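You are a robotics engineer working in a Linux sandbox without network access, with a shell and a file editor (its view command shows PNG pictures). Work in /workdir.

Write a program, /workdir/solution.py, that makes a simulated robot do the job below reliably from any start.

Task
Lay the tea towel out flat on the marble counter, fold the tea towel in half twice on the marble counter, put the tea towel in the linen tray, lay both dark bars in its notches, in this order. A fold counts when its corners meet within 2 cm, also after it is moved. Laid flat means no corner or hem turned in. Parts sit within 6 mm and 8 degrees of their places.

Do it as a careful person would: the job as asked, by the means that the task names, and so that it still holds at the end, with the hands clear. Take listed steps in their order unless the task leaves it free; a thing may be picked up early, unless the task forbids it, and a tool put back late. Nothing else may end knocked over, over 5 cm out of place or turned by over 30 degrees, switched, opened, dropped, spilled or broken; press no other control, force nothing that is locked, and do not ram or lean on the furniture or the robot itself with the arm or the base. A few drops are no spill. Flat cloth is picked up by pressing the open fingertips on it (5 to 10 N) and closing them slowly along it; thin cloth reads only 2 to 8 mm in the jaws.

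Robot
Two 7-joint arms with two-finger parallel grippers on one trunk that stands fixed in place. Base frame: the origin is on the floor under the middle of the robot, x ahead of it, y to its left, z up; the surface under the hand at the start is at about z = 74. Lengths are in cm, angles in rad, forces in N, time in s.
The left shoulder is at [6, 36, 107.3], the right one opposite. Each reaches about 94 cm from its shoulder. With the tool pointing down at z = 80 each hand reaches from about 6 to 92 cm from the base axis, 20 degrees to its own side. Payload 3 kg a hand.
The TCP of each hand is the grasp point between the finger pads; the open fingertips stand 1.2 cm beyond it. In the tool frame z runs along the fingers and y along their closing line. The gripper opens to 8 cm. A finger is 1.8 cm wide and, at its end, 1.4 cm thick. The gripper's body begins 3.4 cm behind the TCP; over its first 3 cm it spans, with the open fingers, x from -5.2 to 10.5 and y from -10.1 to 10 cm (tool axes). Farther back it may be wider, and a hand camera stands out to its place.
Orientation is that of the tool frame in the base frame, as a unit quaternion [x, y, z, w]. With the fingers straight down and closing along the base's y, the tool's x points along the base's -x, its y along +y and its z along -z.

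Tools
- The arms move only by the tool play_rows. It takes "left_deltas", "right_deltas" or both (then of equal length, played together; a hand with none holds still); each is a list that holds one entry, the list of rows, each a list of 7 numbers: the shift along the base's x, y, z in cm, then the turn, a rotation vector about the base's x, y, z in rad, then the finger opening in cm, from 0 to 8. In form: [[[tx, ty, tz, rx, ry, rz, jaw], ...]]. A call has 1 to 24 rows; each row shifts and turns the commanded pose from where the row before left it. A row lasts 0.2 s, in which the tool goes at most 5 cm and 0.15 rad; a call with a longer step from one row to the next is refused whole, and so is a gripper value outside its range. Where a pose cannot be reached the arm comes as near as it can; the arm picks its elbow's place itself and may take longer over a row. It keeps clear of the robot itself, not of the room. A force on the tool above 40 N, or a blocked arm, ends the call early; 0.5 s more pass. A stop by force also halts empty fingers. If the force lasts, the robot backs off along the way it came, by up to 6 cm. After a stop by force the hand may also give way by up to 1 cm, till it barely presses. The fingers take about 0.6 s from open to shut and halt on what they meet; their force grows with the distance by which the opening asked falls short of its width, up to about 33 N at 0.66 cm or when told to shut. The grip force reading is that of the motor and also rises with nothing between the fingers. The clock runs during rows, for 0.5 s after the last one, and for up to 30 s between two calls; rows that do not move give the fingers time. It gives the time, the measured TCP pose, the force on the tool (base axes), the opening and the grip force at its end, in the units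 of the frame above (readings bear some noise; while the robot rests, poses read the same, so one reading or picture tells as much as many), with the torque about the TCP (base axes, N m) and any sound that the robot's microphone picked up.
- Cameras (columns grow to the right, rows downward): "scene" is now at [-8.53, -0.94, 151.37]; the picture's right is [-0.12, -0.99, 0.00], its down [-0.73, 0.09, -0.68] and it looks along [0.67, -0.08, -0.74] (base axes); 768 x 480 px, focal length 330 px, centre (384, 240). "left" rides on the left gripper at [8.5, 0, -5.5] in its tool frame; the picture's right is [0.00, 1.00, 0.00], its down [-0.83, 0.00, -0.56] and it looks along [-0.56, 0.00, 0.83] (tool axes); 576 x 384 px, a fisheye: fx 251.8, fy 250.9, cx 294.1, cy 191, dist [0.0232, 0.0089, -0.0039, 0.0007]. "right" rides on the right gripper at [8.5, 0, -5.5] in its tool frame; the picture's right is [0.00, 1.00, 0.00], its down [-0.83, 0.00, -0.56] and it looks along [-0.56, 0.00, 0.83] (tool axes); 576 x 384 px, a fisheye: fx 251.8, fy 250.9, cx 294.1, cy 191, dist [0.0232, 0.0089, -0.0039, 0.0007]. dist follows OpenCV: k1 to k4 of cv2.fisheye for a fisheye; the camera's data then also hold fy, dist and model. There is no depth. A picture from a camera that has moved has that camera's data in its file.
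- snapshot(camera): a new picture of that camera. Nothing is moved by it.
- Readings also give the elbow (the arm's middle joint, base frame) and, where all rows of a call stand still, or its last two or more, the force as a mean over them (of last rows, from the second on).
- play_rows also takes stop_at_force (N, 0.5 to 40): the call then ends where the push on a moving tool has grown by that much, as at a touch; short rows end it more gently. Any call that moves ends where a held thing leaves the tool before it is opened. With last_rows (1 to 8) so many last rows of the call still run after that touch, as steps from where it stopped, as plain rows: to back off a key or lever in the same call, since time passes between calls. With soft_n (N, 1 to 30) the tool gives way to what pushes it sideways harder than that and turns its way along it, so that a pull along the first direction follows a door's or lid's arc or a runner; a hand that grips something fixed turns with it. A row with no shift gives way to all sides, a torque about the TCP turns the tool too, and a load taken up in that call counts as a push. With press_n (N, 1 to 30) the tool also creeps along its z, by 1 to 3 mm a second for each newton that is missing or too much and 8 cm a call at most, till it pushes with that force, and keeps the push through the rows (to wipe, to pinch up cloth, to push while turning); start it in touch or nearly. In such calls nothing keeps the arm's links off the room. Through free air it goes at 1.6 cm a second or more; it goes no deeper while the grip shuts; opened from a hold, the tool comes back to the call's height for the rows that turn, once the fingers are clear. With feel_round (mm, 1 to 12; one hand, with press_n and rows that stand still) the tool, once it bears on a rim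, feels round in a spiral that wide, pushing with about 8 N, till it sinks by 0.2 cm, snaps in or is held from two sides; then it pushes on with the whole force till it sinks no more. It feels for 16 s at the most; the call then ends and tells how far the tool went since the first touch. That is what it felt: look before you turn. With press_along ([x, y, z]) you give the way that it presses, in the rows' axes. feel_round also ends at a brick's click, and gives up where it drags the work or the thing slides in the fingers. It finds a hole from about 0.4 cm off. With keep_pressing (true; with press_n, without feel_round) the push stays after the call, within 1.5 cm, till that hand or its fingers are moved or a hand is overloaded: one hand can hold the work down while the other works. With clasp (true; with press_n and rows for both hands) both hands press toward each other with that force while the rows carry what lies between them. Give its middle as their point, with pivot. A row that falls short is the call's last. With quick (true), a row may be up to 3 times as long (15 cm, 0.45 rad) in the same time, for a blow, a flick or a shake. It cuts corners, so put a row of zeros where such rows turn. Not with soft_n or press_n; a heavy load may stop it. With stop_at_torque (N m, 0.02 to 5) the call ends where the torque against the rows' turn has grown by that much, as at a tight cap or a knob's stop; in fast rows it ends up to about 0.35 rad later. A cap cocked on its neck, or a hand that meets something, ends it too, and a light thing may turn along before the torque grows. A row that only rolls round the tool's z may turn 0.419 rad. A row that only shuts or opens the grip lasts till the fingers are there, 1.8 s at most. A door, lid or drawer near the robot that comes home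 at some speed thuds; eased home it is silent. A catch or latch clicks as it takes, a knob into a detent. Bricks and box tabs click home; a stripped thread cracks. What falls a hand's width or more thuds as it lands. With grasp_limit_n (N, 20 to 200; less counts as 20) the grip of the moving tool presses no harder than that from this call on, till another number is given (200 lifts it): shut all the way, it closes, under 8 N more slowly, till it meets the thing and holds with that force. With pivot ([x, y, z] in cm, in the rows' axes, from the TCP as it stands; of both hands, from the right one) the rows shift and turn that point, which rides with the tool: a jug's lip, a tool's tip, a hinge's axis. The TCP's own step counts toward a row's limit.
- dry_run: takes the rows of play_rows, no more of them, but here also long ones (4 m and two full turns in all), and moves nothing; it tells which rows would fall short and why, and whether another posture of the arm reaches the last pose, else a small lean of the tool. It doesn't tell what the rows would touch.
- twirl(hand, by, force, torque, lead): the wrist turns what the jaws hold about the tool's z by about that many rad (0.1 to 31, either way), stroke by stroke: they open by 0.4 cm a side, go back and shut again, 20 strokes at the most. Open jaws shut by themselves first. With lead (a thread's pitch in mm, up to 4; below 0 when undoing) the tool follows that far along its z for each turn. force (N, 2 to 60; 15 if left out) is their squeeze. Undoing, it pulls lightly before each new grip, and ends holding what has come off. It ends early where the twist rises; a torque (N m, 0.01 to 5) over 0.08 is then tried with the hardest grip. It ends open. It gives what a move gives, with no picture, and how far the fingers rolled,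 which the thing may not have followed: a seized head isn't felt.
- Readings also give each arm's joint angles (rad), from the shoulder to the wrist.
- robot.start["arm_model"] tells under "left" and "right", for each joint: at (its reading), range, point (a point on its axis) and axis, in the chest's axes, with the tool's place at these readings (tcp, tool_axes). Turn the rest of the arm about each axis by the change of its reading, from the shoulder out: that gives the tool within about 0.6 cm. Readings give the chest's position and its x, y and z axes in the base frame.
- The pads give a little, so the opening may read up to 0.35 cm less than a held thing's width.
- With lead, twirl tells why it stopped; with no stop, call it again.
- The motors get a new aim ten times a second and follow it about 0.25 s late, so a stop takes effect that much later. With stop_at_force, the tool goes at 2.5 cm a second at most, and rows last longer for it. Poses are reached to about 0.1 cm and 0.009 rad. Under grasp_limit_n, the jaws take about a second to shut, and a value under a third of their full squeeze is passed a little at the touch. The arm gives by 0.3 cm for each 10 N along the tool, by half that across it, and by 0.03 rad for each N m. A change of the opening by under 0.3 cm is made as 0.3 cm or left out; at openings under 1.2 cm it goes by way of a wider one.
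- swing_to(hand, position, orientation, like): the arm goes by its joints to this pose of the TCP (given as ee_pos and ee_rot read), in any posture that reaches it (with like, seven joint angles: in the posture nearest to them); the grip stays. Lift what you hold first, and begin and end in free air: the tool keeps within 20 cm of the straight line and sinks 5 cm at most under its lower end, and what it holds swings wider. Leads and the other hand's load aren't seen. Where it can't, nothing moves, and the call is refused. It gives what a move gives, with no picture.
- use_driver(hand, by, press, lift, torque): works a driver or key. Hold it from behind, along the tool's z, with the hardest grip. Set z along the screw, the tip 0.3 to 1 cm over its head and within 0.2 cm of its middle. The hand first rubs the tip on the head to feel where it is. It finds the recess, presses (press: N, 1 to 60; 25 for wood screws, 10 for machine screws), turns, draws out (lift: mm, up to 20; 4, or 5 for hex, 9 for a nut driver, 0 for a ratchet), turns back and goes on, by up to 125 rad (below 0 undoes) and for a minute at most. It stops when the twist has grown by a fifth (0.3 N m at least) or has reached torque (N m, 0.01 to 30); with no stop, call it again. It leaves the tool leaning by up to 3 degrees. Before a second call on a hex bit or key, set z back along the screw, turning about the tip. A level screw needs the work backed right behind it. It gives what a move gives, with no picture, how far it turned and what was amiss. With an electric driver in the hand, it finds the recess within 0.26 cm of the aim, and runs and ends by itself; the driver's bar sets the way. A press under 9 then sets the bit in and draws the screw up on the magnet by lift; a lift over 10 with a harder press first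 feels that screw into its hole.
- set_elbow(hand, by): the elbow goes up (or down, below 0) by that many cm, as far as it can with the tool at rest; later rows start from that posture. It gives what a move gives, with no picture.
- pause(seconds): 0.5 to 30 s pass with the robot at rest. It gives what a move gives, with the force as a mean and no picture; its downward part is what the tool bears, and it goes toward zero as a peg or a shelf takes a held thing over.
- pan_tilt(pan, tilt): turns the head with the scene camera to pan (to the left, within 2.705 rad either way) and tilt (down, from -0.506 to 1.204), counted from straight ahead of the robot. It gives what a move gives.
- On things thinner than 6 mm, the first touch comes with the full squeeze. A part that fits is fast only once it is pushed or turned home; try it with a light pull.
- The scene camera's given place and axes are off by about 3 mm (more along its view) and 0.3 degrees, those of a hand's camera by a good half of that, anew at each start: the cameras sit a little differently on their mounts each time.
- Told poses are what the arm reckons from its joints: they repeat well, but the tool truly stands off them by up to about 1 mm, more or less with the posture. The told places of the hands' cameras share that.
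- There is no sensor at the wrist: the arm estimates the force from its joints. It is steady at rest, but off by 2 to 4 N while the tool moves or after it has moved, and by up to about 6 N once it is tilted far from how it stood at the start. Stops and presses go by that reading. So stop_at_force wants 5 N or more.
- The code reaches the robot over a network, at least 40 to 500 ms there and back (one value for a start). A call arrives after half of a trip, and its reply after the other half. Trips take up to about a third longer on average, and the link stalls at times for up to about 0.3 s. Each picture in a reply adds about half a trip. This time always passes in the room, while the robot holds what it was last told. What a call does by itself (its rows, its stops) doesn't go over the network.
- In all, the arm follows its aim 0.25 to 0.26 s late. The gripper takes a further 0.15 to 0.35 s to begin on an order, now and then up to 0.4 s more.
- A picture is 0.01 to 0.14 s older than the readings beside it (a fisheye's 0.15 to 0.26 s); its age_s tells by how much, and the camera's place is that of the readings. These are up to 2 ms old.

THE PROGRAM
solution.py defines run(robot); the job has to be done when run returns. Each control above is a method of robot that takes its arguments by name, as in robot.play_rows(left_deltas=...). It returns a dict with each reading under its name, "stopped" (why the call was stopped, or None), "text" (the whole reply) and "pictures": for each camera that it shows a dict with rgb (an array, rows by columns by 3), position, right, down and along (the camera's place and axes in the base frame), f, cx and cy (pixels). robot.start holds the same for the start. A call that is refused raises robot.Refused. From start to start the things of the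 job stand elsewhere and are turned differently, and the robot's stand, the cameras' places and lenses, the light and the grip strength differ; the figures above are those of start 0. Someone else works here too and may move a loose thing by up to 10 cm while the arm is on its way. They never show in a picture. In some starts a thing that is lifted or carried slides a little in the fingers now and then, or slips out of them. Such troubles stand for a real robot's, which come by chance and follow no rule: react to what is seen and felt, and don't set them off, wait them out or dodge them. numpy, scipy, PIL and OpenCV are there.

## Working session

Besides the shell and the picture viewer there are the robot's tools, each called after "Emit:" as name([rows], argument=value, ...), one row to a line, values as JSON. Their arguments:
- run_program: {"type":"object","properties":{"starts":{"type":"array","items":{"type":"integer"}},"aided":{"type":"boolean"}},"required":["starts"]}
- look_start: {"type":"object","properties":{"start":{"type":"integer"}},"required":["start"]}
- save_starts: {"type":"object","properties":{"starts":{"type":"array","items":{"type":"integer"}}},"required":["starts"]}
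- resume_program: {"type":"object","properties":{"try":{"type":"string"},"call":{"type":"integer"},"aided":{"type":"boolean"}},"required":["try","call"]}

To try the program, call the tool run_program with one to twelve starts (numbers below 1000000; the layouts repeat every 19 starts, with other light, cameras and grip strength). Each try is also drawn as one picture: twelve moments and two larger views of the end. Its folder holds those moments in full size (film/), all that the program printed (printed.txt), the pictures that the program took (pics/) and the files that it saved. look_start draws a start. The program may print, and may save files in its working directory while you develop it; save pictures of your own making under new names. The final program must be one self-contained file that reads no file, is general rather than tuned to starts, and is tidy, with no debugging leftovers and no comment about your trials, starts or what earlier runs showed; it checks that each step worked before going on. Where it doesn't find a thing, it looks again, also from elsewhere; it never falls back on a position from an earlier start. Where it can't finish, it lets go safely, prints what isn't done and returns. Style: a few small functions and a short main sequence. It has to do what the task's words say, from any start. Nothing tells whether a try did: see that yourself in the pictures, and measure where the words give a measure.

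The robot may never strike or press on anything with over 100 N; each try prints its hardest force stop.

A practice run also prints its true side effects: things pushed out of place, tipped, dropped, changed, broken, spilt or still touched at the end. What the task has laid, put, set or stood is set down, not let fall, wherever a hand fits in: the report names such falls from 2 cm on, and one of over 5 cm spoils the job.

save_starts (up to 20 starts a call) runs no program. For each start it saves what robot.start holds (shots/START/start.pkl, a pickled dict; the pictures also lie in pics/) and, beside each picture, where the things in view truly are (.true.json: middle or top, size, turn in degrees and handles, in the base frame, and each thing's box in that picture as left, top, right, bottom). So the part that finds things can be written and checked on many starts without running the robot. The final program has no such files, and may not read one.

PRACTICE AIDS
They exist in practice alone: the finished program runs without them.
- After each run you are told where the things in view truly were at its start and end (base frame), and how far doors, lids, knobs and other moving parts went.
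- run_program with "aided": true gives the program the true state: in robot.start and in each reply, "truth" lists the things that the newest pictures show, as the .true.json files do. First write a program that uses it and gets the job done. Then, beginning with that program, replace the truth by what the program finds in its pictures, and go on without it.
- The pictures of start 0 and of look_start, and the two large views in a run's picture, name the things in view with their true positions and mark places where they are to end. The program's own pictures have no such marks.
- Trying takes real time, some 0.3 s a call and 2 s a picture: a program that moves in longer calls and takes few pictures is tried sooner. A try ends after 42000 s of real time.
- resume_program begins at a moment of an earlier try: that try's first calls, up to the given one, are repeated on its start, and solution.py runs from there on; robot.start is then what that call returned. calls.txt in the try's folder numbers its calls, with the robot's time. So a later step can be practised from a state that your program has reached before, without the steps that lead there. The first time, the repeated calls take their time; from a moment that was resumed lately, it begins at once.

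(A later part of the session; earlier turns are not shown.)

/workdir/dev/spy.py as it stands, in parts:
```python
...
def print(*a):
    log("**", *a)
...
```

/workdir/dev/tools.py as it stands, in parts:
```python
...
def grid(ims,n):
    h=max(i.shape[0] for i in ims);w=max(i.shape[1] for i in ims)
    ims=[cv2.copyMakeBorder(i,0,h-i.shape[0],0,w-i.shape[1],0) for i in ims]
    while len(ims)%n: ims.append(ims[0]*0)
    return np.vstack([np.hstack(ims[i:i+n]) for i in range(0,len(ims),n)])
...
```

```bash
cd /workdir && cat src/p3_move.py src/p6_bars.py
```

```text
# ---------------------------------------------------------------- moving

def pose(at, z, yaw, lean=0.0, pitch=0.0):
    """A hand's pose: it faces the heading yaw; its fingers point down, but to the right by lean and ahead by pitch."""
    return np.array([at[0], at[1], z, yaw, lean, pitch], float)


def raised(spot, z):
    return pose(spot, z, *spot[3:])


def reach(hand, at):
    return np.linalg.norm(at[:2] - SHOULDER[hand][:2])


def wrist_turn(hand, yaw):
    """The heading as it lies within the hand's turning range."""
    return (yaw - MID_YAW[hand] + 180) % 360 - 180 + MID_YAW[hand]


Edge = namedtuple("Edge", "at along inward dip", defaults=[0.0])


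def over(hand, edge, z):
    """The pose over a point of an edge, with the jaws across it and tilted down outside it by its dip."""
    return pose(edge.at, z, wrist_turn(hand, heading(edge.along)), -edge.dip * left_of(edge.along) @ edge.inward)


def orientation(hand, spot):
    """The tool's orientation for a pose, tipped outward where the arm is too short for it and inward where cramped."""
    out, angles = spot[:3] - SHOULDER[hand], np.arange(-40, 80) * 0.015
    turn = Rotation.from_euler("xyz", [-spot[4], -spot[5], spot[3]], degrees=True) * DOWN
    tips = Rotation.from_rotvec(np.outer(angles, unit([out[1], -out[0], 0]))) * turn
    fingers = tips.apply([0, 0, 1])
    wrist = out - 20.7 * fingers
    along = (wrist * fingers).sum(1)
    stretch = np.hypot(along, np.linalg.norm(wrist - along[:, None] * fingers, axis=1) - 8.8)
    strain = np.abs(stretch - np.clip(stretch, 27, 70))
    return tips[int(np.argmin(strain + 0.5 * np.abs(angles)))]


class Arms:
    """Both arms and the cameras."""

    def __init__(self, robot):
        self.robot, self.state = robot, dict(robot.start)
        self.jaw = {hand: self.opening(hand) for hand in HANDS}
        self.white = {}

    def at(self, hand):
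        return np.array(self.state[hand + "_ee_pos"], float)

    def turn(self, hand):
        return Rotation.from_quat(self.state[hand + "_ee_rot"])

    def here(self, hand, z=None):
        """The upright pose nearest to the hand's, at height z if that is given."""
        q = (self.turn(hand) * DOWN.inv()).as_quat()
        yaw = wrist_turn(hand, np.degrees(2 * np.arctan2(q[2], q[3])))
        return pose(self.at(hand), z or self.at(hand)[2], yaw)

    def aloft(self, hand, z):
        """The upright pose over the hand, at height z or more."""
        x, y, height, yaw = self.here(hand)[:4]
        return pose((max(x, NEAREST), y), max(z, height), yaw)

    def opening(self, hand):
        return min(self.state[hand + "_opening"], 8.0)

    def holds(self, hand):
        return self.jaw[hand] == 0 and self.opening(hand) > 0.06

    def play(self, rows, **options):
        """Play rows for one or both hands and tell whether they were cut short."""
        for first in range(0, max(map(len, rows.values()), default=0), 24):
            deltas = {hand + "_deltas": [np.asarray(r[first:first + 24], float).tolist()] for hand, r in rows.items()}
            try:
                self.state.update(self.robot.play_rows(**deltas, **options))
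            except self.robot.Refused as refusal:
                raise Trouble(f"a move was refused: {refusal}") from refusal
            if self.state["stopped"]:
                return True
        return False

    def leg(self, hand, start, turn, end, count):
        """The rows that take a hand from a pose, held at the given turn, to another."""
        extra = (turn * orientation(hand, start).inv()).as_rotvec()
        turns = Rotation.concatenate([Rotation.from_rotvec(extra * (1 - s)) * orientation(hand, start + (end - start) * s)
                                      for s in np.linspace(0, 1, count + 1)])
        shift = np.tile((end - start)[:3] / count, (count, 1))
        return np.c_[shift, (turns[1:] * turns[:-1].inv()).as_rotvec(), np.full(count, self.jaw[hand])]

    def rows(self, paths, step):
        """The rows that take the hands through their lists of poses together."""
        rows, starts = {hand: [] for hand in paths}, {hand: (self.here(hand), self.turn(hand)) for hand in paths}
        for ends in zip(*paths.values()):
            count, excess = 1, 2
            while excess > 1 and count < 200:
                legs = {hand: self.leg(hand, *starts[hand], end, count) for hand, end in zip(paths, ends)}
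                excess = max(np.linalg.norm(leg[:, :6].reshape(-1, 2, 3) / [[step], [0.145]], axis=2).max()
                             for leg in legs.values())
                count = int(np.ceil(count * excess))
            for hand, end in zip(paths, ends):
                rows[hand] += list(legs[hand])
                starts[hand] = end, orientation(hand, end)
        return rows

    def move(self, step=4.8, **paths):
        """Move the hands through their lists of poses, by at most step in a row."""
        laden = [hand for hand in paths if self.holds(hand)]
        if self.play(self.rows(paths, step)):
            raise Trouble(self.state["stopped"].split(";")[0])
        for hand, path in paths.items():
            if np.linalg.norm(self.at(hand) - path[-1][:3]) > 1.5:
                raise Trouble(f"the {hand} hand did not get where it was sent")
            if hand in laden and not self.holds(hand):
                raise Trouble(f"the {hand} hand has lost what it held")

    def feel(self, force, **paths):
        """Move slowly and tell whether a push of that force ended the move."""
        return self.play(self.rows(paths, 0.5), stop_at_force=force)

    def shift(self, **ways):
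        """Shift the hands as they are turned."""
        count = 1 + int(max(map(np.linalg.norm, ways.values())) / 2.5)
        self.play({hand: [[*np.divide(by, count), 0, 0, 0, self.jaw[hand]]] * count for hand, by in ways.items()})

    def grip(self, width, *hands):
        self.jaw.update(dict.fromkeys(hands, width))
        self.shift(**dict.fromkeys(hands, (0, 0, 0)))

    def press(self, force, **steps):
        """Bear down on what lies under the fingertips, then go on through rows while pressing.

        The push is lighter near the shoulder, where the arm is stiff and a sliding fingertip judders.
        """
        if min(reach(hand, self.at(hand)) for hand in steps) < CRAMPED - 3:
            force = min(force, 6)
        steps = {hand: [[0] * 6 + [self.jaw[hand]]] * 4 + rows for hand, rows in steps.items()}
        for first in range(0, max(map(len, steps.values())), 24):
            self.play({hand: rows[first:first + 24] for hand, rows in steps.items()}, press_n=force)

    def touch_down(self, **spots):
        """Bring the hands to just over their poses, or to whatever the fingertips meet first."""
        self.move(**{hand: [raised(spot, max(self.at(hand)[2] - 4, 80.5)), raised(spot, 80.5)] for hand, spot in spots.items()})
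        self.feel(10, **{hand: [raised(spot, spot[2] + 0.8)] for hand, spot in spots.items()})

    def pinch(self, width, **edges):
        """Press the open fingertips on the cloth and close them along it, farther in if they catch nothing.

        One finger sweeps an edge inward against the other. Where an edge has no inward, both close alike.
        """
        widths, step = np.linspace(width, 1.4, round((width - 1.4) / 0.6) + 1, retstep=True)
        for beyond, dip in ((2, 0), (1.3, 2), (-0.3, 0)):
            self.jaw.update(dict.fromkeys(edges, width))
            self.touch_down(**{hand: over(hand, Edge(at + (width / 2 - beyond) * inward, along, inward, max(dip, least)), TOUCH)
                               for hand, (at, along, inward, least) in edges.items()})
            self.press(PUSH, **{hand: [[*edge.inward * -step / 2, 0, 0, 0, 0, w] for w in widths[1:]]
                                for hand, edge in edges.items()})
            self.grip(0, *edges)
            edges = {hand: edge for hand, edge in edges.items() if not self.holds(hand)}
            if not edges:
                return
        raise Trouble("the pinch caught no cloth")

    def rise(self, *hands, z=88):
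        self.move(**{hand: [self.here(hand, max(81.5, self.at(hand)[2])), self.aloft(hand, z)] for hand in hands})

    def release(self, width, *hands):
        self.grip(width, *hands)
        self.rise(*hands)

    def stroke(self, force, width, **paths):
        """Press the fingertips on something at the first of some poses and slide it through the others."""
        self.grip(width, *paths)
        self.move(**{hand: [raised(path[0], 88)] for hand, path in paths.items()})
        self.touch_down(**{hand: path[0] for hand, path in paths.items()})
        self.press(force, **self.rows({hand: [raised(spot, self.at(hand)[2]) for spot in path[1:]]
                                       for hand, path in paths.items()}, 0.6))
        self.rise(*paths)

    def untwist(self, hand):
        """Bring an arm whose joints have wandered back to its plain posture, with the hand where it is."""
        if abs(self.state[hand + "_joint angles"][2]) > 0.8:
            with suppress(self.robot.Refused):
                self.state.update(self.robot.swing_to(hand=hand, position=self.at(hand).tolist(), like=POSTURE,
                                                      orientation=self.turn(hand).as_quat().tolist()))

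    def attempts(self, count):
        """Count attempts for as long as there is time for them."""
        return takewhile(lambda _: self.state["t"] < PATIENCE, range(count))

    def rest(self, seconds):
        self.state.update(self.robot.pause(seconds=seconds))

    def look(self, camera):
        pic = self.robot.snapshot(camera=camera)["pictures"][camera]
        if camera not in self.white:
            self.white[camera] = marble_white(pic["rgb"])
        return balanced(pic, self.white[camera])


# ---------------------------------------------------------------- the bars

def over_bar(bar, z):
    return pose(bar.at, z, bar.angle)


def take_bar(arms, bar, bottom):
    """Look at a bar again from close by, grip it by its middle and lift it; give where it lay."""
    arms.jaw["right"] = 3.1
    if bottom == TOP:
        arms.move(right=[pose(bar.at + 4 * way(bar.angle - 90), 88, bar.angle - 90)])
        bar = fit_box(arms.look("right"), bar_box(bottom), bar)
        if not bar:
            raise Trouble("the bar is no longer where it was")
    spot = over_bar(bar, bottom + GRIP_HEIGHT)
    arms.move(right=[raised(spot, 86), raised(spot, max(79.5, spot[2] + 3))])
    if arms.feel(10, right=[spot]) and arms.at("right")[2] > spot[2] + 0.6:
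        raise Trouble("something is in the fingers' way")
    arms.grip(0, "right")
    if abs(arms.opening("right") - BAR[1]) > 0.4:
        raise Trouble("the grip missed the bar")
    arms.move(step=2.5, right=[raised(spot, spot[2] + 6)])
    return bar


def seat_bar(arms, line):
    """Lower the held bar into a pair of notches, feeling for them where it comes down on the rim."""
    seated, clear = NOTCH_FLOOR + GRIP_HEIGHT, RIM + GRIP_HEIGHT + 1.2
    wiggle = [[*way(line.angle + 90) * 0.15 * x, 0, 0, 0, 0.02 * turn, 0]
              for x, turn in ((1, 0), (-2, 0), (1, 0), (0, 1), (0, -1), (0, -1), (0, 1))]
    for miss in (0, 0.35, -0.35, 0.7, -0.7, 0):
        spot = over_bar(line._replace(at=line.at + miss * way(line.angle - 90)), clear)
        height = max(clear, arms.at("right")[2])
        arms.move(step=3, right=[arms.here("right", height), raised(spot, height), spot])
        if not arms.feel(6, right=[raised(spot, seated - 0.8)]):
            break
        if arms.at("right")[2] > seated + 0.35:
            arms.press(5, right=wiggle)
        if arms.at("right")[2] < seated + 0.35:
            return
    raise Trouble("the bar does not find the notches")


def move_bar(arms, bar, bottom, line):
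    """Bring a bar into a pair of notches, or else set it back down."""
    try:
        bar = take_bar(arms, bar, bottom)
        seat_bar(arms, line)
    except Trouble as trouble:
        print("Laying a bar again:", trouble)
        if arms.holds("right"):
            with suppress(Trouble):
                arms.move(step=3, right=[arms.here("right", 82), over_bar(bar, 82)])
                arms.feel(6, right=[over_bar(bar, bottom + GRIP_HEIGHT - 0.5)])
    arms.release(3.1, "right")


def fetch_bar(arms, site, pic, tray, line):
    """Bring a bar that lies in no notch toward the given ones: one that fell into the tray, or the nearest loose one."""
    filled = [notches for notches in notch_lines(tray) if bar_lies_in(pic, notches)]
    loose = [bar for bar in find_boxes(pic, site, bar_box(TOP)) if outside(bar.at, tray, TRAY) > 0
             and all(abs((bar.at - notches.at) @ way(tray.angle)) > 5 for notches in filled)]
    for bar in find_boxes(pic, site, bar_box(NOTCH_FLOOR)) if len(filled + loose) < 2 else []:
        if outside(bar.at, tray, TRAY) < 0 and all(np.linalg.norm(bar.at - notches.at) > 3 for notches in filled):
            return move_bar(arms, bar, NOTCH_FLOOR - 0.3, line)
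    if not loose:
        raise Trouble("a bar does not show")
    bar, *others = sorted(loose, key=lambda bar: bar.at[0])
    if outside(bar.at, tray, TRAY) < 3.9 or any(outside(bar.at, other, BAR) < 3 for other in others):
        return arms.stroke(5, 8, right=[pose(bar.at + (0, y), TOUCH + BAR[1], bar.angle - 90) for y in (0, 19)])
    return move_bar(arms, bar, TOP, line)


def sits_well(arms, line):
    """Look at a bar in its notches from close by, and shift it if it is off their middle."""
    arms.move(right=[pose(line.at + 3 * way(line.angle - 90), 90, line.angle - 90)])
    shift = bar_shift(arms.look("right"), line)
    if abs(shift) > 1.3:
        shift *= 0.65  # one end has sunk into the tray, which makes the shift look larger
    if abs(shift) > 0.45:
        move_bar(arms, line._replace(at=line.at + shift * way(line.angle)), NOTCH_FLOOR, line)
    return abs(shift) <= 0.45


def lay_bars(arms, site):
    """Lay a bar in each pair of notches, looking after each one."""
    for done in range(2 * ROUNDS):
        tray, pic = see_tray(arms, site, done)
        empty = [line for line in notch_lines(tray) if not bar_lies_in(pic, line)]
        try:
            if empty:
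                fetch_bar(arms, site, pic, tray, empty[0])
            elif all(sits_well(arms, line) for line in notch_lines(tray)):
                return
        except Trouble as trouble:
            print("Looking at the bars again:", trouble)
    raise Trouble("the bars are not both in their notches")


def run(robot):
    arms = Arms(robot)
    try:
        site = survey(arms)
        stow_towel(arms, site)
        lay_bars(arms, site)
        print("The towel lies folded in the tray, under both bars.")
    except Trouble as trouble:
        print("Not done:", trouble)
        with suppress(Trouble):
            arms.release(4, *HANDS)
```

```bash
cd /workdir && cat dev/spy.py | head -150; cat dev/swq.py; ls dev | tr '\n' ' '
```

```text
# ---- dev wrapper
import builtins, os, sys, traceback, json
START = int(os.getcwd().split("start")[-1]) if "start" in os.getcwd() else 0
def log(*a):
    with open("log.txt", "a") as f: builtins.print(*a, file=f)
def print(*a):
    log("**", *a)
R = lambda v, n=1: str(np.round(np.asarray(v, float), n).tolist()).replace(", ", ",")
class Spy:
    def __init__(s, robot): s.r = robot; s.start = robot.start; s.Refused = robot.Refused; s.n = 0; s.seen = {}; s.truth = robot.start.get("truth")
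    def __getattr__(s, name):
        def f(**k):
            r = getattr(s.r, name)(**k); s.n += 1
            who = ">".join(fr.name for fr in traceback.extract_stack()[:-1] if fr.filename == f.__code__.co_filename and fr.name not in ("run", "_run", "play", "trial", "stow_towel", "g", "pinch_corner", "<listcomp>", "<dictcomp>", "<module>"))
            line = f"{s.n} [{r.get('t', 0):.0f}] {who}"
            if name == "snapshot": line += " " + k["camera"]
            else:
                for h in HANDS:
                    if h + "_deltas" in k: line += f" {h[0].upper()}{R(r[h + '_ee_pos'])} F{np.round(r[h + '_force']).astype(int).tolist()} o{r[h + '_opening']}".replace(", ", ",")
                for h in HANDS:
                    if h + "_deltas" in k or k.get("hand") == h: line += f" J{h[0]}{R(r[h + '_joint angles'])}"
                if r.get("stopped"): line += " STOP " + r["stopped"][:70]
                short = [x for x in r.get("text", "").split("\n") if " short" in x or "reach" in x]
                if short: line += " SHORT " + " ".join(short)[:400]
            s.truth = r.get("truth") or s.truth
            new = {}
            for t in r.get("truth") or []:
                if t["name"] == "tea towel": new["T"] = f"{t['own_corners']} {t['lies_open']} {t['top_z']}".replace(", ", ",")
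                if t["name"] == "linen tray" and "centre" in t: new["Y"] = R(t["centre"] + [t["yaw"]])
                if t["name"] == "dark bar": new["B"] = (new.get("B", "") + " " + R(t["centre"] + [t["yaw"], t["tilt"]])).strip()
            for key, v in new.items():
                if v != s.seen.get(key): line += f"\n      {key} " + v
                s.seen[key] = v
            log(line)
            return r
        return f
_find = find_corners
def find_corners(cloth, limit=0.2):
    cs = _find(cloth, 0.14)
    log("   corners", [(np.round(c.at, 1).tolist(), round(heading(c.long)), round(heading(c.short)), round(float(c.misfit), 3)) for c in cs[:6]])
    return [c for c in cs if c.misfit < limit]
def spied(name, show, only=lambda caller: True):
    inner = globals()[name]
    def g(*a, **k):
        r = inner(*a, **k)
        if only(sys._getframe(1).f_code.co_name): log("   " + name, show(r, *a))
        return r
    globals()[name] = g
P = lambda p: p and R(np.r_[p.at, p.angle], 2)
spied("in_order", lambda q, *a: f"{R(q)} sides {R(sides(q))}")
spied("find_boxes", lambda r, pic, c, box: f"{box.size} {box.bottom} " + " ".join(map(P, r)))
spied("fit_box", lambda r, *a: P(r), lambda caller: caller != "find_boxes")
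spied("bar_shift", lambda r, *a: r and round(r, 2))
spied("lies_on_top", lambda r, *a: r)
spied("survey", lambda r, *a: R(r))
spied("fit_sheet", lambda r, *a: f"U {unevenness(a[0], r, a[1].front + .5, 0):.2f} skew {skew(r):.2f} std {r.misfit:.3f} flaw {r.flaw:.2f} tips {R(8.49 - np.linalg.norm(sheet_corners(r) - sheet_corners(r, 6), axis=1))} sides {R(sides(sheet_corners(r)))} quad {R(sheet_corners(r))}")
_run = globals().get("run")
def run(robot):
    try: (globals().get("trial") or _run)(Spy(robot))
    except Exception:
        log("** " + traceback.format_exc()[-400:].replace("\n", " "))
spied("fit_pack", lambda r, *a: f"std {r.misfit:.3f} flaw {r.flaw:.2f}")
_fp = fit_pack
def fit_pack(cloth, quad):
    top = _fp(cloth, quad)
    log("   pack", R(top.at(LONG / 2, SHORT / 2) - quad[0]), R(top.at(LONG / 2, 0) - quad[1]))
    return top
def _truth(robot):
    return np.array([t for t in robot.truth if t["name"] == "tea towel"][0]["own_corners"])
_fo, _pd, _wm, _sc, _ft, _hm = fold_once, pdist, with_mate, see_corners, fit_top, hem_middle
def fold_once(arms, site, sheet):
    global ORDER, ROBOT
    ROBOT = arms.robot
    if ROBOT.truth:
        S = _truth(ROBOT); A, B = S[:, 0].argsort()[:2], S[:, 0].argsort()[2:]
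        nl, nr = A[np.argsort(-S[A, 1])]; fl, fr = B[np.argsort(-S[B, 1])]; ORDER = [fr, nr, nl, fl]
        log("   flat", R(S[ORDER]), sheet.reds)
    return _fo(arms, site, sheet)
def see_corners(arms, site, z):
    c = _sc(arms, site, z)
    if ROBOT.truth: log("   peek", "strip" if z < TOP + .5 else "swing", R(_truth(ROBOT)[ORDER]), R(arms.at("left")), R(outermost(c), 2))
    return c
def pdist(points):
    log("   gap", round(_pd(points).max(), 2), R(points, 2)); return _pd(points)
spied("with_mate", lambda r, *a: R(r, 2))
spied("fit_top", lambda r, *a: f"{r.misfit:.3f}")
spied("hem_middle", lambda r, sheet, side: f"{side} {R(r.at, 2)}", lambda c: True)
_cs = check_stowed
def check_stowed(arms, site):
    try: _cs(arms, site)
    finally:
        if ROBOT.truth: log("   peek tray", R(_truth(ROBOT)[ORDER]), "[0,0,0] [0,0]")
_pat = pat
def pat(arms, hand, quad, z):
    def say(w):
        if ROBOT.truth:
            T = _truth(ROBOT)[ORDER]; log("   pat", hand, w, R(T[:, 2] - z + .3), round(_pd(T[:, :2]).max(), 2), round(_pd(T).max(), 2), R(T[3, :2] - quad[0]))
    say("before"); _pat(arms, hand, quad, z); say("after")
import sys,glob,re,numpy as np
sp=lambda T,n=3:np.linalg.norm((T[:,None]-T)[...,:n],axis=2).max()
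for run in sys.argv[1:]:
  for d in sorted(glob.glob(f'runs/{int(run):03d}_start*')):
    print(d[5:]); t=''; hm={}; sk=''; ft=''
    for l in open(d+'/log.txt'):
        w=l.split()
        if l[0].isdigit() and w[1]!='[0]': t=w[1]
        if l.startswith('**'): print('  ',t,l.strip()[:150])
        if l.startswith('   fit_sheet'): sk='U %s skew %s'%(w[2],w[4])
        if l.startswith('   flat'): S=np.array(eval(w[1]))
        if l.startswith('   hem_middle'): hm[int(w[1])]=eval(w[2])
        if l.startswith('   fit_top'): print('        fit',w[1],end='')
        if l.startswith('   gap'): print(' GAP',w[1])
        if l.startswith('   peek'):
            P=np.array(eval(w[2]))
            if w[1]=='strip': print('  ',t,sk,'aim L %+.2f R %+.2f'%(hm[1][0]-S[2:,0].mean(),hm[-1][0]-S[:2,0].mean()),' L',(P[3]-P[2]).round(1)[:2],'R',(P[0]-P[1]).round(1)[:2]); continue
            print('     %-6s split %+.1f,%+.1f mid %+.1f,%+.1f low %+.1f,%+.1f z %s  %.1f/%.1f'%(w[1],*(P[2]-P[3])[:2],*(P[2:].mean(0)-P[:2].mean(0))[:2],*(P[0]-P[1])[:2],(P[:,2]-74).round(1),sp(P,2),sp(P)),end='\n' if w[1]=='tray' else '')
S.py base.py build.sh c1.py c2.py c3.py chir.py cq.py crop.py droop.py dry.py e1.py e10.py e2.py e3.py e4.py e5.py e6.py e7.py e8.py e9.py ears.pkl ed.py endv.py f1.py f1q.py f2.py f2q.py f3.py f4.py f5.py f6.py f7.py f8.py f9.py f9q.py film.py flats.pkl flats.py fq.py g1.py g2.py g3.py h1.py h2.py h3.py h4.py hang.py hangq.py i1.py i2.py i3.py j.py jj.py jq.py jsite.py jv.sh jview.py k1.py l9.npy last.py layq.py lays.py ll.sh m1q.py mateq.py packv.py pics.py pinches.py pq.py pstat.py qq.py r1.py rawv.py sheet.py sites.py skq.py smoke.py smoke2.py smoke3.py smoke4.py spy.py stops.py story.py stripv.py swe.py swq.py t1.py t2.py t3.py t4.py t5.py t_bar.py t_card.py t_corner.py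 t_ear.py t_ear2.py t_ear3.py t_ear4.py t_edge.py t_end.py t_front.py t_l9.py t_layers.py t_left.py t_lies.py t_lies2.py t_pack.py t_rows.py t_sheet.py t_sheet2.py t_sheet3.py t_shift.py t_top.py t_tray.py tails.py tips.py tonev.py tools.py trayc.py trayv.py tri.py triq.py tt.py tuckq.py tv.py tv.sh var.sh x1.py x10.py x11.py x12.py x13.py x14.py x2.py x3.py x4.py x5.py x6.py x7.py x8.py x9.py z1.py zc.py zq.py 
```

```bash
cd /workdir && python dev/swq.py 88 | sed 's/     swing/\n     swing/g' | cut -c1-220
```

```text
088_start494
   [182] U 0.78 skew 1.46 aim L +0.07 R -0.37  L [ 0.1 -0.2] R [-0.2 -0.2]

     swing  split +1.0,-1.6 mid +1.0,-0.8 low -0.1,-0.1 z [0.1 0.3 0.3 1.2]  2.2/2.2        fit 0.050 GAP 1.83
   [205] ** Opening the towel again: its corners do not meet
   [342] U 0.68 skew 1.48 aim L +0.24 R -0.19  L [0.3 0.3] R [0.  0.4]

     swing  split +0.1,-0.4 mid +0.0,-0.4 low +0.0,+0.5 z [0.1 0.2 0.3 0.6]  0.9/0.9        fit 0.047 GAP 0.91
     tray   split -0.5,-0.1 mid -0.1,-0.5 low +0.3,+0.2 z [0.9 1.  1.4 1.7]  0.9/1.0
   [509] ** The towel lies folded in the tray, under both bars.
088_start500
   [102] ** Spreading the towel again: test slip
   [168] ** Spreading the towel again: the towel does not show
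   [755] ** Starting over with the towel: the towel is not laid flat
   [1323] ** Starting over with the towel: the towel is not laid flat
   [1780] ** Starting over with the towel: the towel is not laid flat
   [1785] ** Not done: the towel is not folded and in the tray, and no bar is laid
088_start501
   [137] ** Spreading the towel again: test slip
   [393] ** Spreading the towel again: stopped in row 3 (left hand): the held thing left the tool
   [588] U 1.05 skew 1.95 aim L +0.13 R -0.46  L [-1.3  0. ] R [ 0.  -0.4]

     swing  split +1.6,-1.1 mid +1.0,-2.0 low +0.1,-0.2 z [0.1 0.2 0.3 0.4]  3.2/3.2        fit 0.049 GAP 3.21

     swing  split +1.7,-1.8 mid +1.2,-0.8 low +0.1,-0.2 z [0.1 0.2 0.4 0.9]  2.8/2.8        fit 0.050 GAP 2.3
   [624] ** Opening the towel again: its corners do not meet
   [807] U 1.03 skew 1.81 aim L +0.22 R -0.31  L [-1.3 -0.4] R [ 0.4 -0.5]

     swing  split +2.0,-1.7 mid +0.9,-2.1 low +0.3,-0.5 z [0.1 0.2 0.2 0.3]  3.8/3.8        fit 0.043 GAP 3.16

     swing  split +2.1,-2.3 mid +0.8,-0.9 low +0.4,-0.5 z [0.1 0.4 0.4 0.6]  3.1/3.1        fit 0.044 GAP 2.18
   [844] ** Opening the towel again: its corners do not meet
   [1021] U 0.98 skew 1.82 aim L +0.06 R -0.34  L [-1.7 -0.4] R [ 0.4 -0.5]

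     swing  split +2.3,-1.6 mid +0.9,-2.1 low +0.4,-0.4 z [0.1 0.2 0.1 0.2]  3.9/3.9        fit 0.045 GAP 2.94

     swing  split +2.2,-1.8 mid +0.9,-0.7 low +0.4,-0.5 z [0.1 0.4 0.3 0.6]  2.8/2.9        fit 0.049 GAP 2.02
   [1057] ** Opening the towel again: its corners do not meet
   [1102] ** Not done: the towel is not folded and in the tray, and no bar is laid
088_start502
   [178] ** Starting over with the towel: test slip
   [241] U 0.75 skew 1.52 aim L -0.01 R -0.35  L [0.4 0.2] R [0. 0.]

     swing  split -0.2,-0.4 mid -0.4,-0.3 low +0.1,+0.2 z [0.1 0.6 0.8 1.3]  0.8/1.3        fit 0.049 GAP 1.47
     tray   split -0.6,+0.1 mid +0.0,-0.0 low +0.0,+0.0 z [0.9 1.4 1.7 2.1]  0.6/1.2
   [337] ** Laying a bar again: something is in the fingers' way
   [414] ** The towel lies folded in the tray, under both bars.
088_start503
   [216] U 1.33 skew 1.86 aim L -0.06 R -1.58  L [0.4 0.2] R [ 0.1 -0.6]

     swing  split +0.0,-0.3 mid -0.2,+0.3 low +0.0,-0.3 z [0.1 0.3 0.5 1. ]  0.6/1.1        fit 0.056 GAP 0.69
     tray   split -0.4,+0.1 mid +0.4,-0.1 low -0.2,+0.2 z [0.9 1.1 1.5 1.9]  0.8/1.3
   [381] ** The towel lies folded in the tray, under both bars.
088_start505
   [254] U 0.88 skew 1.81 aim L -0.09 R +0.00  L [0.  0.8] R [0.  0.2]

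     swing  split +0.3,+0.6 mid +0.2,+0.2 low -0.1,+0.3 z [0.1 1.  1.3 1.7]  0.7/1.6        fit 0.043 GAP 0.55
     tray   split +0.2,+0.0 mid +0.3,-0.6 low +0.3,+0.3 z [1.  1.9 2.1 2.2]  0.9/1.4
   [394] ** The towel lies folded in the tray, under both bars.
088_start507
   [170] U 0.76 skew 2.18 aim L +0.01 R -0.18  L [0.1 0.2] R [-0.2 -0.2]

     swing  split +0.3,-0.8 mid +0.4,-1.6 low +0.0,-0.1 z [0.1 0.3 0.1 1.2]  2.1/2.1        fit 0.045 GAP 1.98

     swing  split +0.6,-1.0 mid +0.7,-0.5 low +0.0,+0.0 z [0.1 0.3 0.5 1.3]  1.4/1.5        fit 0.050 GAP 1.09
     tray   split -0.9,-0.3 mid -0.2,-1.1 low -0.1,+0.0 z [0.9 1.1 1.4 2.1]  1.5/1.6
   [316] ** The towel lies folded in the tray, under both bars.
088_start509
   [605] ** Starting over with the towel: stopped in row 3 (right hand): the held thing left the tool
   [664] ** Spreading the towel again: the towel does not show
   [952] U 0.72 skew 1.52 aim L -0.03 R -0.21  L [-1.3  1.1] R [0.4 0. ]

     swing  split +1.7,+0.6 mid +0.6,-1.1 low +0.1,+0.3 z [0.1 0.7 0.1 0.9]  1.8/2.0        fit 0.048 GAP 1.96

     swing  split +1.2,+2.9 mid +0.2,+1.7 low +0.1,+0.2 z [0.1 0.7 0.6 1.2]  3.3/3.3        fit 0.055 GAP 0.77
     tray   split +1.6,-1.1 mid +2.1,-0.7 low -0.1,+0.1 z [0.9 1.9 1.4 1.6]  3.3/3.3
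   [1121] ** The towel lies folded in the tray, under both bars.
088_start510
   [167] U 1.14 skew 1.87 aim L -0.18 R -0.42  L [-0.2  0. ] R [ 0.2 -0.5]

     swing  split +0.9,-1.3 mid +0.3,-0.6 low +0.1,-0.1 z [0.3 0.6 0.1 0.9]  1.6/1.8        fit 0.049 GAP 1.23
     tray   split -1.3,-0.5 mid -0.1,-0.7 low -0.2,+0.1 z [1.2 1.4 1.  1.9]  1.4/1.7
   [313] ** The towel lies folded in the tray, under both bars.
088_start514
   [198] U 0.91 skew 1.54 aim L -0.08 R -0.53  L [-1.2 -0.3] R [ 0.1 -1.2]

     swing  split +1.5,-1.7 mid +0.5,-1.2 low +0.2,-0.8 z [0.1 0.1 0.4 1.2]  2.8/2.8        fit 0.051 GAP 1.82
   [220] ** Opening the towel again: its corners do not meet
   [896] ** Starting over with the towel: the towel is not laid flat
   [983] U 1.36 skew 1.62 aim L -0.06 R -0.27  L [-0.1  1.9] R [-1.4  1. ]

     swing  split +0.1,+1.4 mid -1.3,+1.4 low -1.5,+0.9 z [0.1 0.2 0.1 1. ]  3.3/3.3        fit 0.047 GAP 1.16
     tray   split +0.7,+0.2 mid +1.7,+0.9 low +0.9,+1.5 z [0.9 1.  1.1 2.2]  3.1/3.1
   [1100] ** Laying a bar again: the bar does not find the notches
   [1233] ** The towel lies folded in the tray, under both bars.
088_start520
   [231] U 0.88 skew 1.69 aim L +0.23 R -0.28  L [0.3 0.3] R [-0.2 -0.2]

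     swing  split +0.3,-1.0 mid +0.2,+0.1 low +0.0,-0.1 z [0.1 0.3 0.7 1.6]  1.0/1.7        fit 0.055 GAP 1.48
     tray   split -1.1,-0.2 mid +0.1,-0.3 low -0.1,-0.1 z [0.9 1.  1.6 2.2]  1.1/1.5
   [398] ** The towel lies folded in the tray, under both bars.
088_start539
   [189] U 1.22 skew 1.69 aim L +0.02 R -0.50  L [0.3 0. ] R [-0.6 -0.3]

     swing  split +0.5,-1.2 mid +0.1,-0.0 low -0.3,-0.1 z [0.1 0.3 0.7 1.2]  1.3/1.4        fit 0.052 GAP 1.19
     tray   split -1.1,-0.6 mid +0.0,+0.4 low +0.2,-0.2 z [0.9 1.  1.1 1.8]  1.3/1.4
   [337] ** The towel lies folded in the tray, under both bars.
```

```bash
cd /workdir && python dev/swq.py 76 77 79 80 81 82 83 84 86 88 2>/dev/null | grep "aim L" | sed 's/[][]/ /g' | awk '{print $8,$12,$13,$10,$15,$16,$3,$5}' > v/laps.txt; head -3 v/laps.txt; python - <<'E'
import numpy as np
import subprocess,re
rows=[]
for run in (76,77,79,80,81,82,83,84,86,88):
    try: out=subprocess.run(['python','dev/swq.py',str(run)],capture_output=True,text=True).stdout
    except: continue
    st=None;k=0
    for l in out.split('\n'):
        if re.match(r'\d+_start',l): st=l.strip();k=0
        m=re.search(r'\[(\d+)\] U (\S+) skew (\S+) aim L (\S+) R (\S+)\s+L \[(.*?)\] R \[(.*?)\]',l)
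        if m:
            rows.append((st,k,int(m[1]),float(m[2]),float(m[3]),float(m[4]),float(m[5]),*map(float,m[6].split()),*map(float,m[7].split())));k+=1
print(len(rows))
A=np.array([r[1:] for r in rows])
import matplotlib; matplotlib.use('Agg'); import matplotlib.pyplot as plt
f,ax=plt.subplots(2,2,figsize=(13,9))
c=np.where(A[:,0]>0,'r',np.where(A[:,1]>300,'orange','b'))
ax[0,0].scatter(A[:,4],A[:,6],c=c);ax[0,0].set_title('L aim vs dx')
ax[0,1].scatter(A[:,5],A[:,8],c=c);ax[0,1].set_title('R aim vs dx')
ax[1,0].scatter(A[:,3],A[:,7],c=c);ax[1,0].set_title('skew vs L dy')
ax[1,1].scatter(A[:,3],A[:,9],c=c);ax[1,1].set_title('skew vs R dy')
for a in ax.ravel(): a.grid()
plt.tight_layout();plt.savefig('v/a.png',dpi=80)
E
```

```text
65Traceback (most recent call last):
  File "<stdin>", line 15, in <module>
ModuleNotFoundError: No module named 'matplotlib'
```

```bash
cd /workdir && cat > dev/lapq.py <<'E'
import numpy as np, subprocess, re, sys, cv2
rows=[]
for run in sys.argv[1:]:
    out=subprocess.run(['python','dev/swq.py',str(run)],capture_output=True,text=True).stdout
    st=None;k=0
    for l in out.split('\n'):
        if re.match(r'\d+_start',l): st=l.strip();k=0
        m=re.search(r'\[(\d+)\] U (\S+) skew (\S+) aim L (\S+) R (\S+)\s+L \[(.*?)\] R \[(.*?)\]',l)
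        if m:
            rows.append((st,k,int(m[1]),float(m[2]),float(m[3]),float(m[4]),float(m[5]),*map(float,m[6].split()),*map(float,m[7].split())));k+=1
print(len(rows))
A=np.array([r[1:] for r in rows])
im=np.full((900,1300,3),255,'u1')
def panel(i,j,x,y,xr,yr,t):
    X=lambda v:int(i*650+30+(v-xr[0])/(xr[1]-xr[0])*600); Y=lambda v:int(j*450+420-(v-yr[0])/(yr[1]-yr[0])*390)
    for g in np.arange(np.ceil(xr[0]*2)/2,xr[1]+.01,.5): cv2.line(im,(X(g),Y(yr[0])),(X(g),Y(yr[1])),(200,200,200)); cv2.putText(im,'%g'%g,(X(g)-8,Y(yr[0])+15),0,.4,(0,0,0))
    for g in np.arange(np.ceil(yr[0]),yr[1]+.01,1): cv2.line(im,(X(xr[0]),Y(g)),(X(xr[1]),Y(g)),(200,200,200)); cv2.putText(im,'%g'%g,(X(xr[0])-22,Y(g)),0,.4,(0,0,0))
    cv2.putText(im,t,(i*650+200,j*450+20),0,.6,(0,0,0))
    for a,b,r in zip(x,y,A): cv2.circle(im,(X(np.clip(a,*xr)),Y(np.clip(b,*yr))),4,(0,0,255) if r[0]>0 else (0,160,255) if r[1]>300 else (255,0,0),-1)
panel(0,0,A[:,4],A[:,6],(-1,1),(-3,3),'L aim vs dx');panel(1,0,A[:,5],A[:,8],(-1.5,.5),(-3,3),'R aim vs dx')
panel(0,1,A[:,3],A[:,7],(0,3),(-3,3),'skew vs L dy');panel(1,1,A[:,3],A[:,9],(0,3),(-3,3),'skew vs R dy')
cv2.imwrite('v/a.png',im)
for r in rows:
    if max(map(abs,r[7:]))>1: print(r)
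E
python dev/lapq.py 76 77 79 80 81 82 83 84 86 88
```

```text
65
('082_start330', 0, 304, 1.06, 1.58, -0.7, 0.1, -1.6, 1.9, 0.3, 0.2)
('082_start332', 0, 371, 1.21, 1.16, -1.58, -2.32, -2.6, -0.2, -3.1, -0.5)
('082_start338', 0, 537, 1.23, 1.78, -0.11, -0.33, -0.4, 1.2, 0.4, 0.1)
('086_start406', 0, 302, 1.02, 1.84, -0.5, -0.46, -0.7, 1.5, 0.3, 0.2)
('086_start427', 0, 192, 1.07, 2.03, -0.2, -1.9, 0.2, 0.0, -0.4, -1.1)
('086_start482', 1, 1002, 1.07, 1.5, -0.11, -0.04, -0.5, 1.6, 0.1, 0.3)
('088_start501', 0, 588, 1.05, 1.95, 0.13, -0.46, -1.3, 0.0, 0.0, -0.4)
('088_start501', 1, 807, 1.03, 1.81, 0.22, -0.31, -1.3, -0.4, 0.4, -0.5)
('088_start501', 2, 1021, 0.98, 1.82, 0.06, -0.34, -1.7, -0.4, 0.4, -0.5)
('088_start509', 0, 952, 0.72, 1.52, -0.03, -0.21, -1.3, 1.1, 0.4, 0.0)
('088_start514', 0, 198, 0.91, 1.54, -0.08, -0.53, -1.2, -0.3, 0.1, -1.2)
('088_start514', 1, 983, 1.36, 1.62, -0.06, -0.27, -0.1, 1.9, -1.4, 1.0)
```

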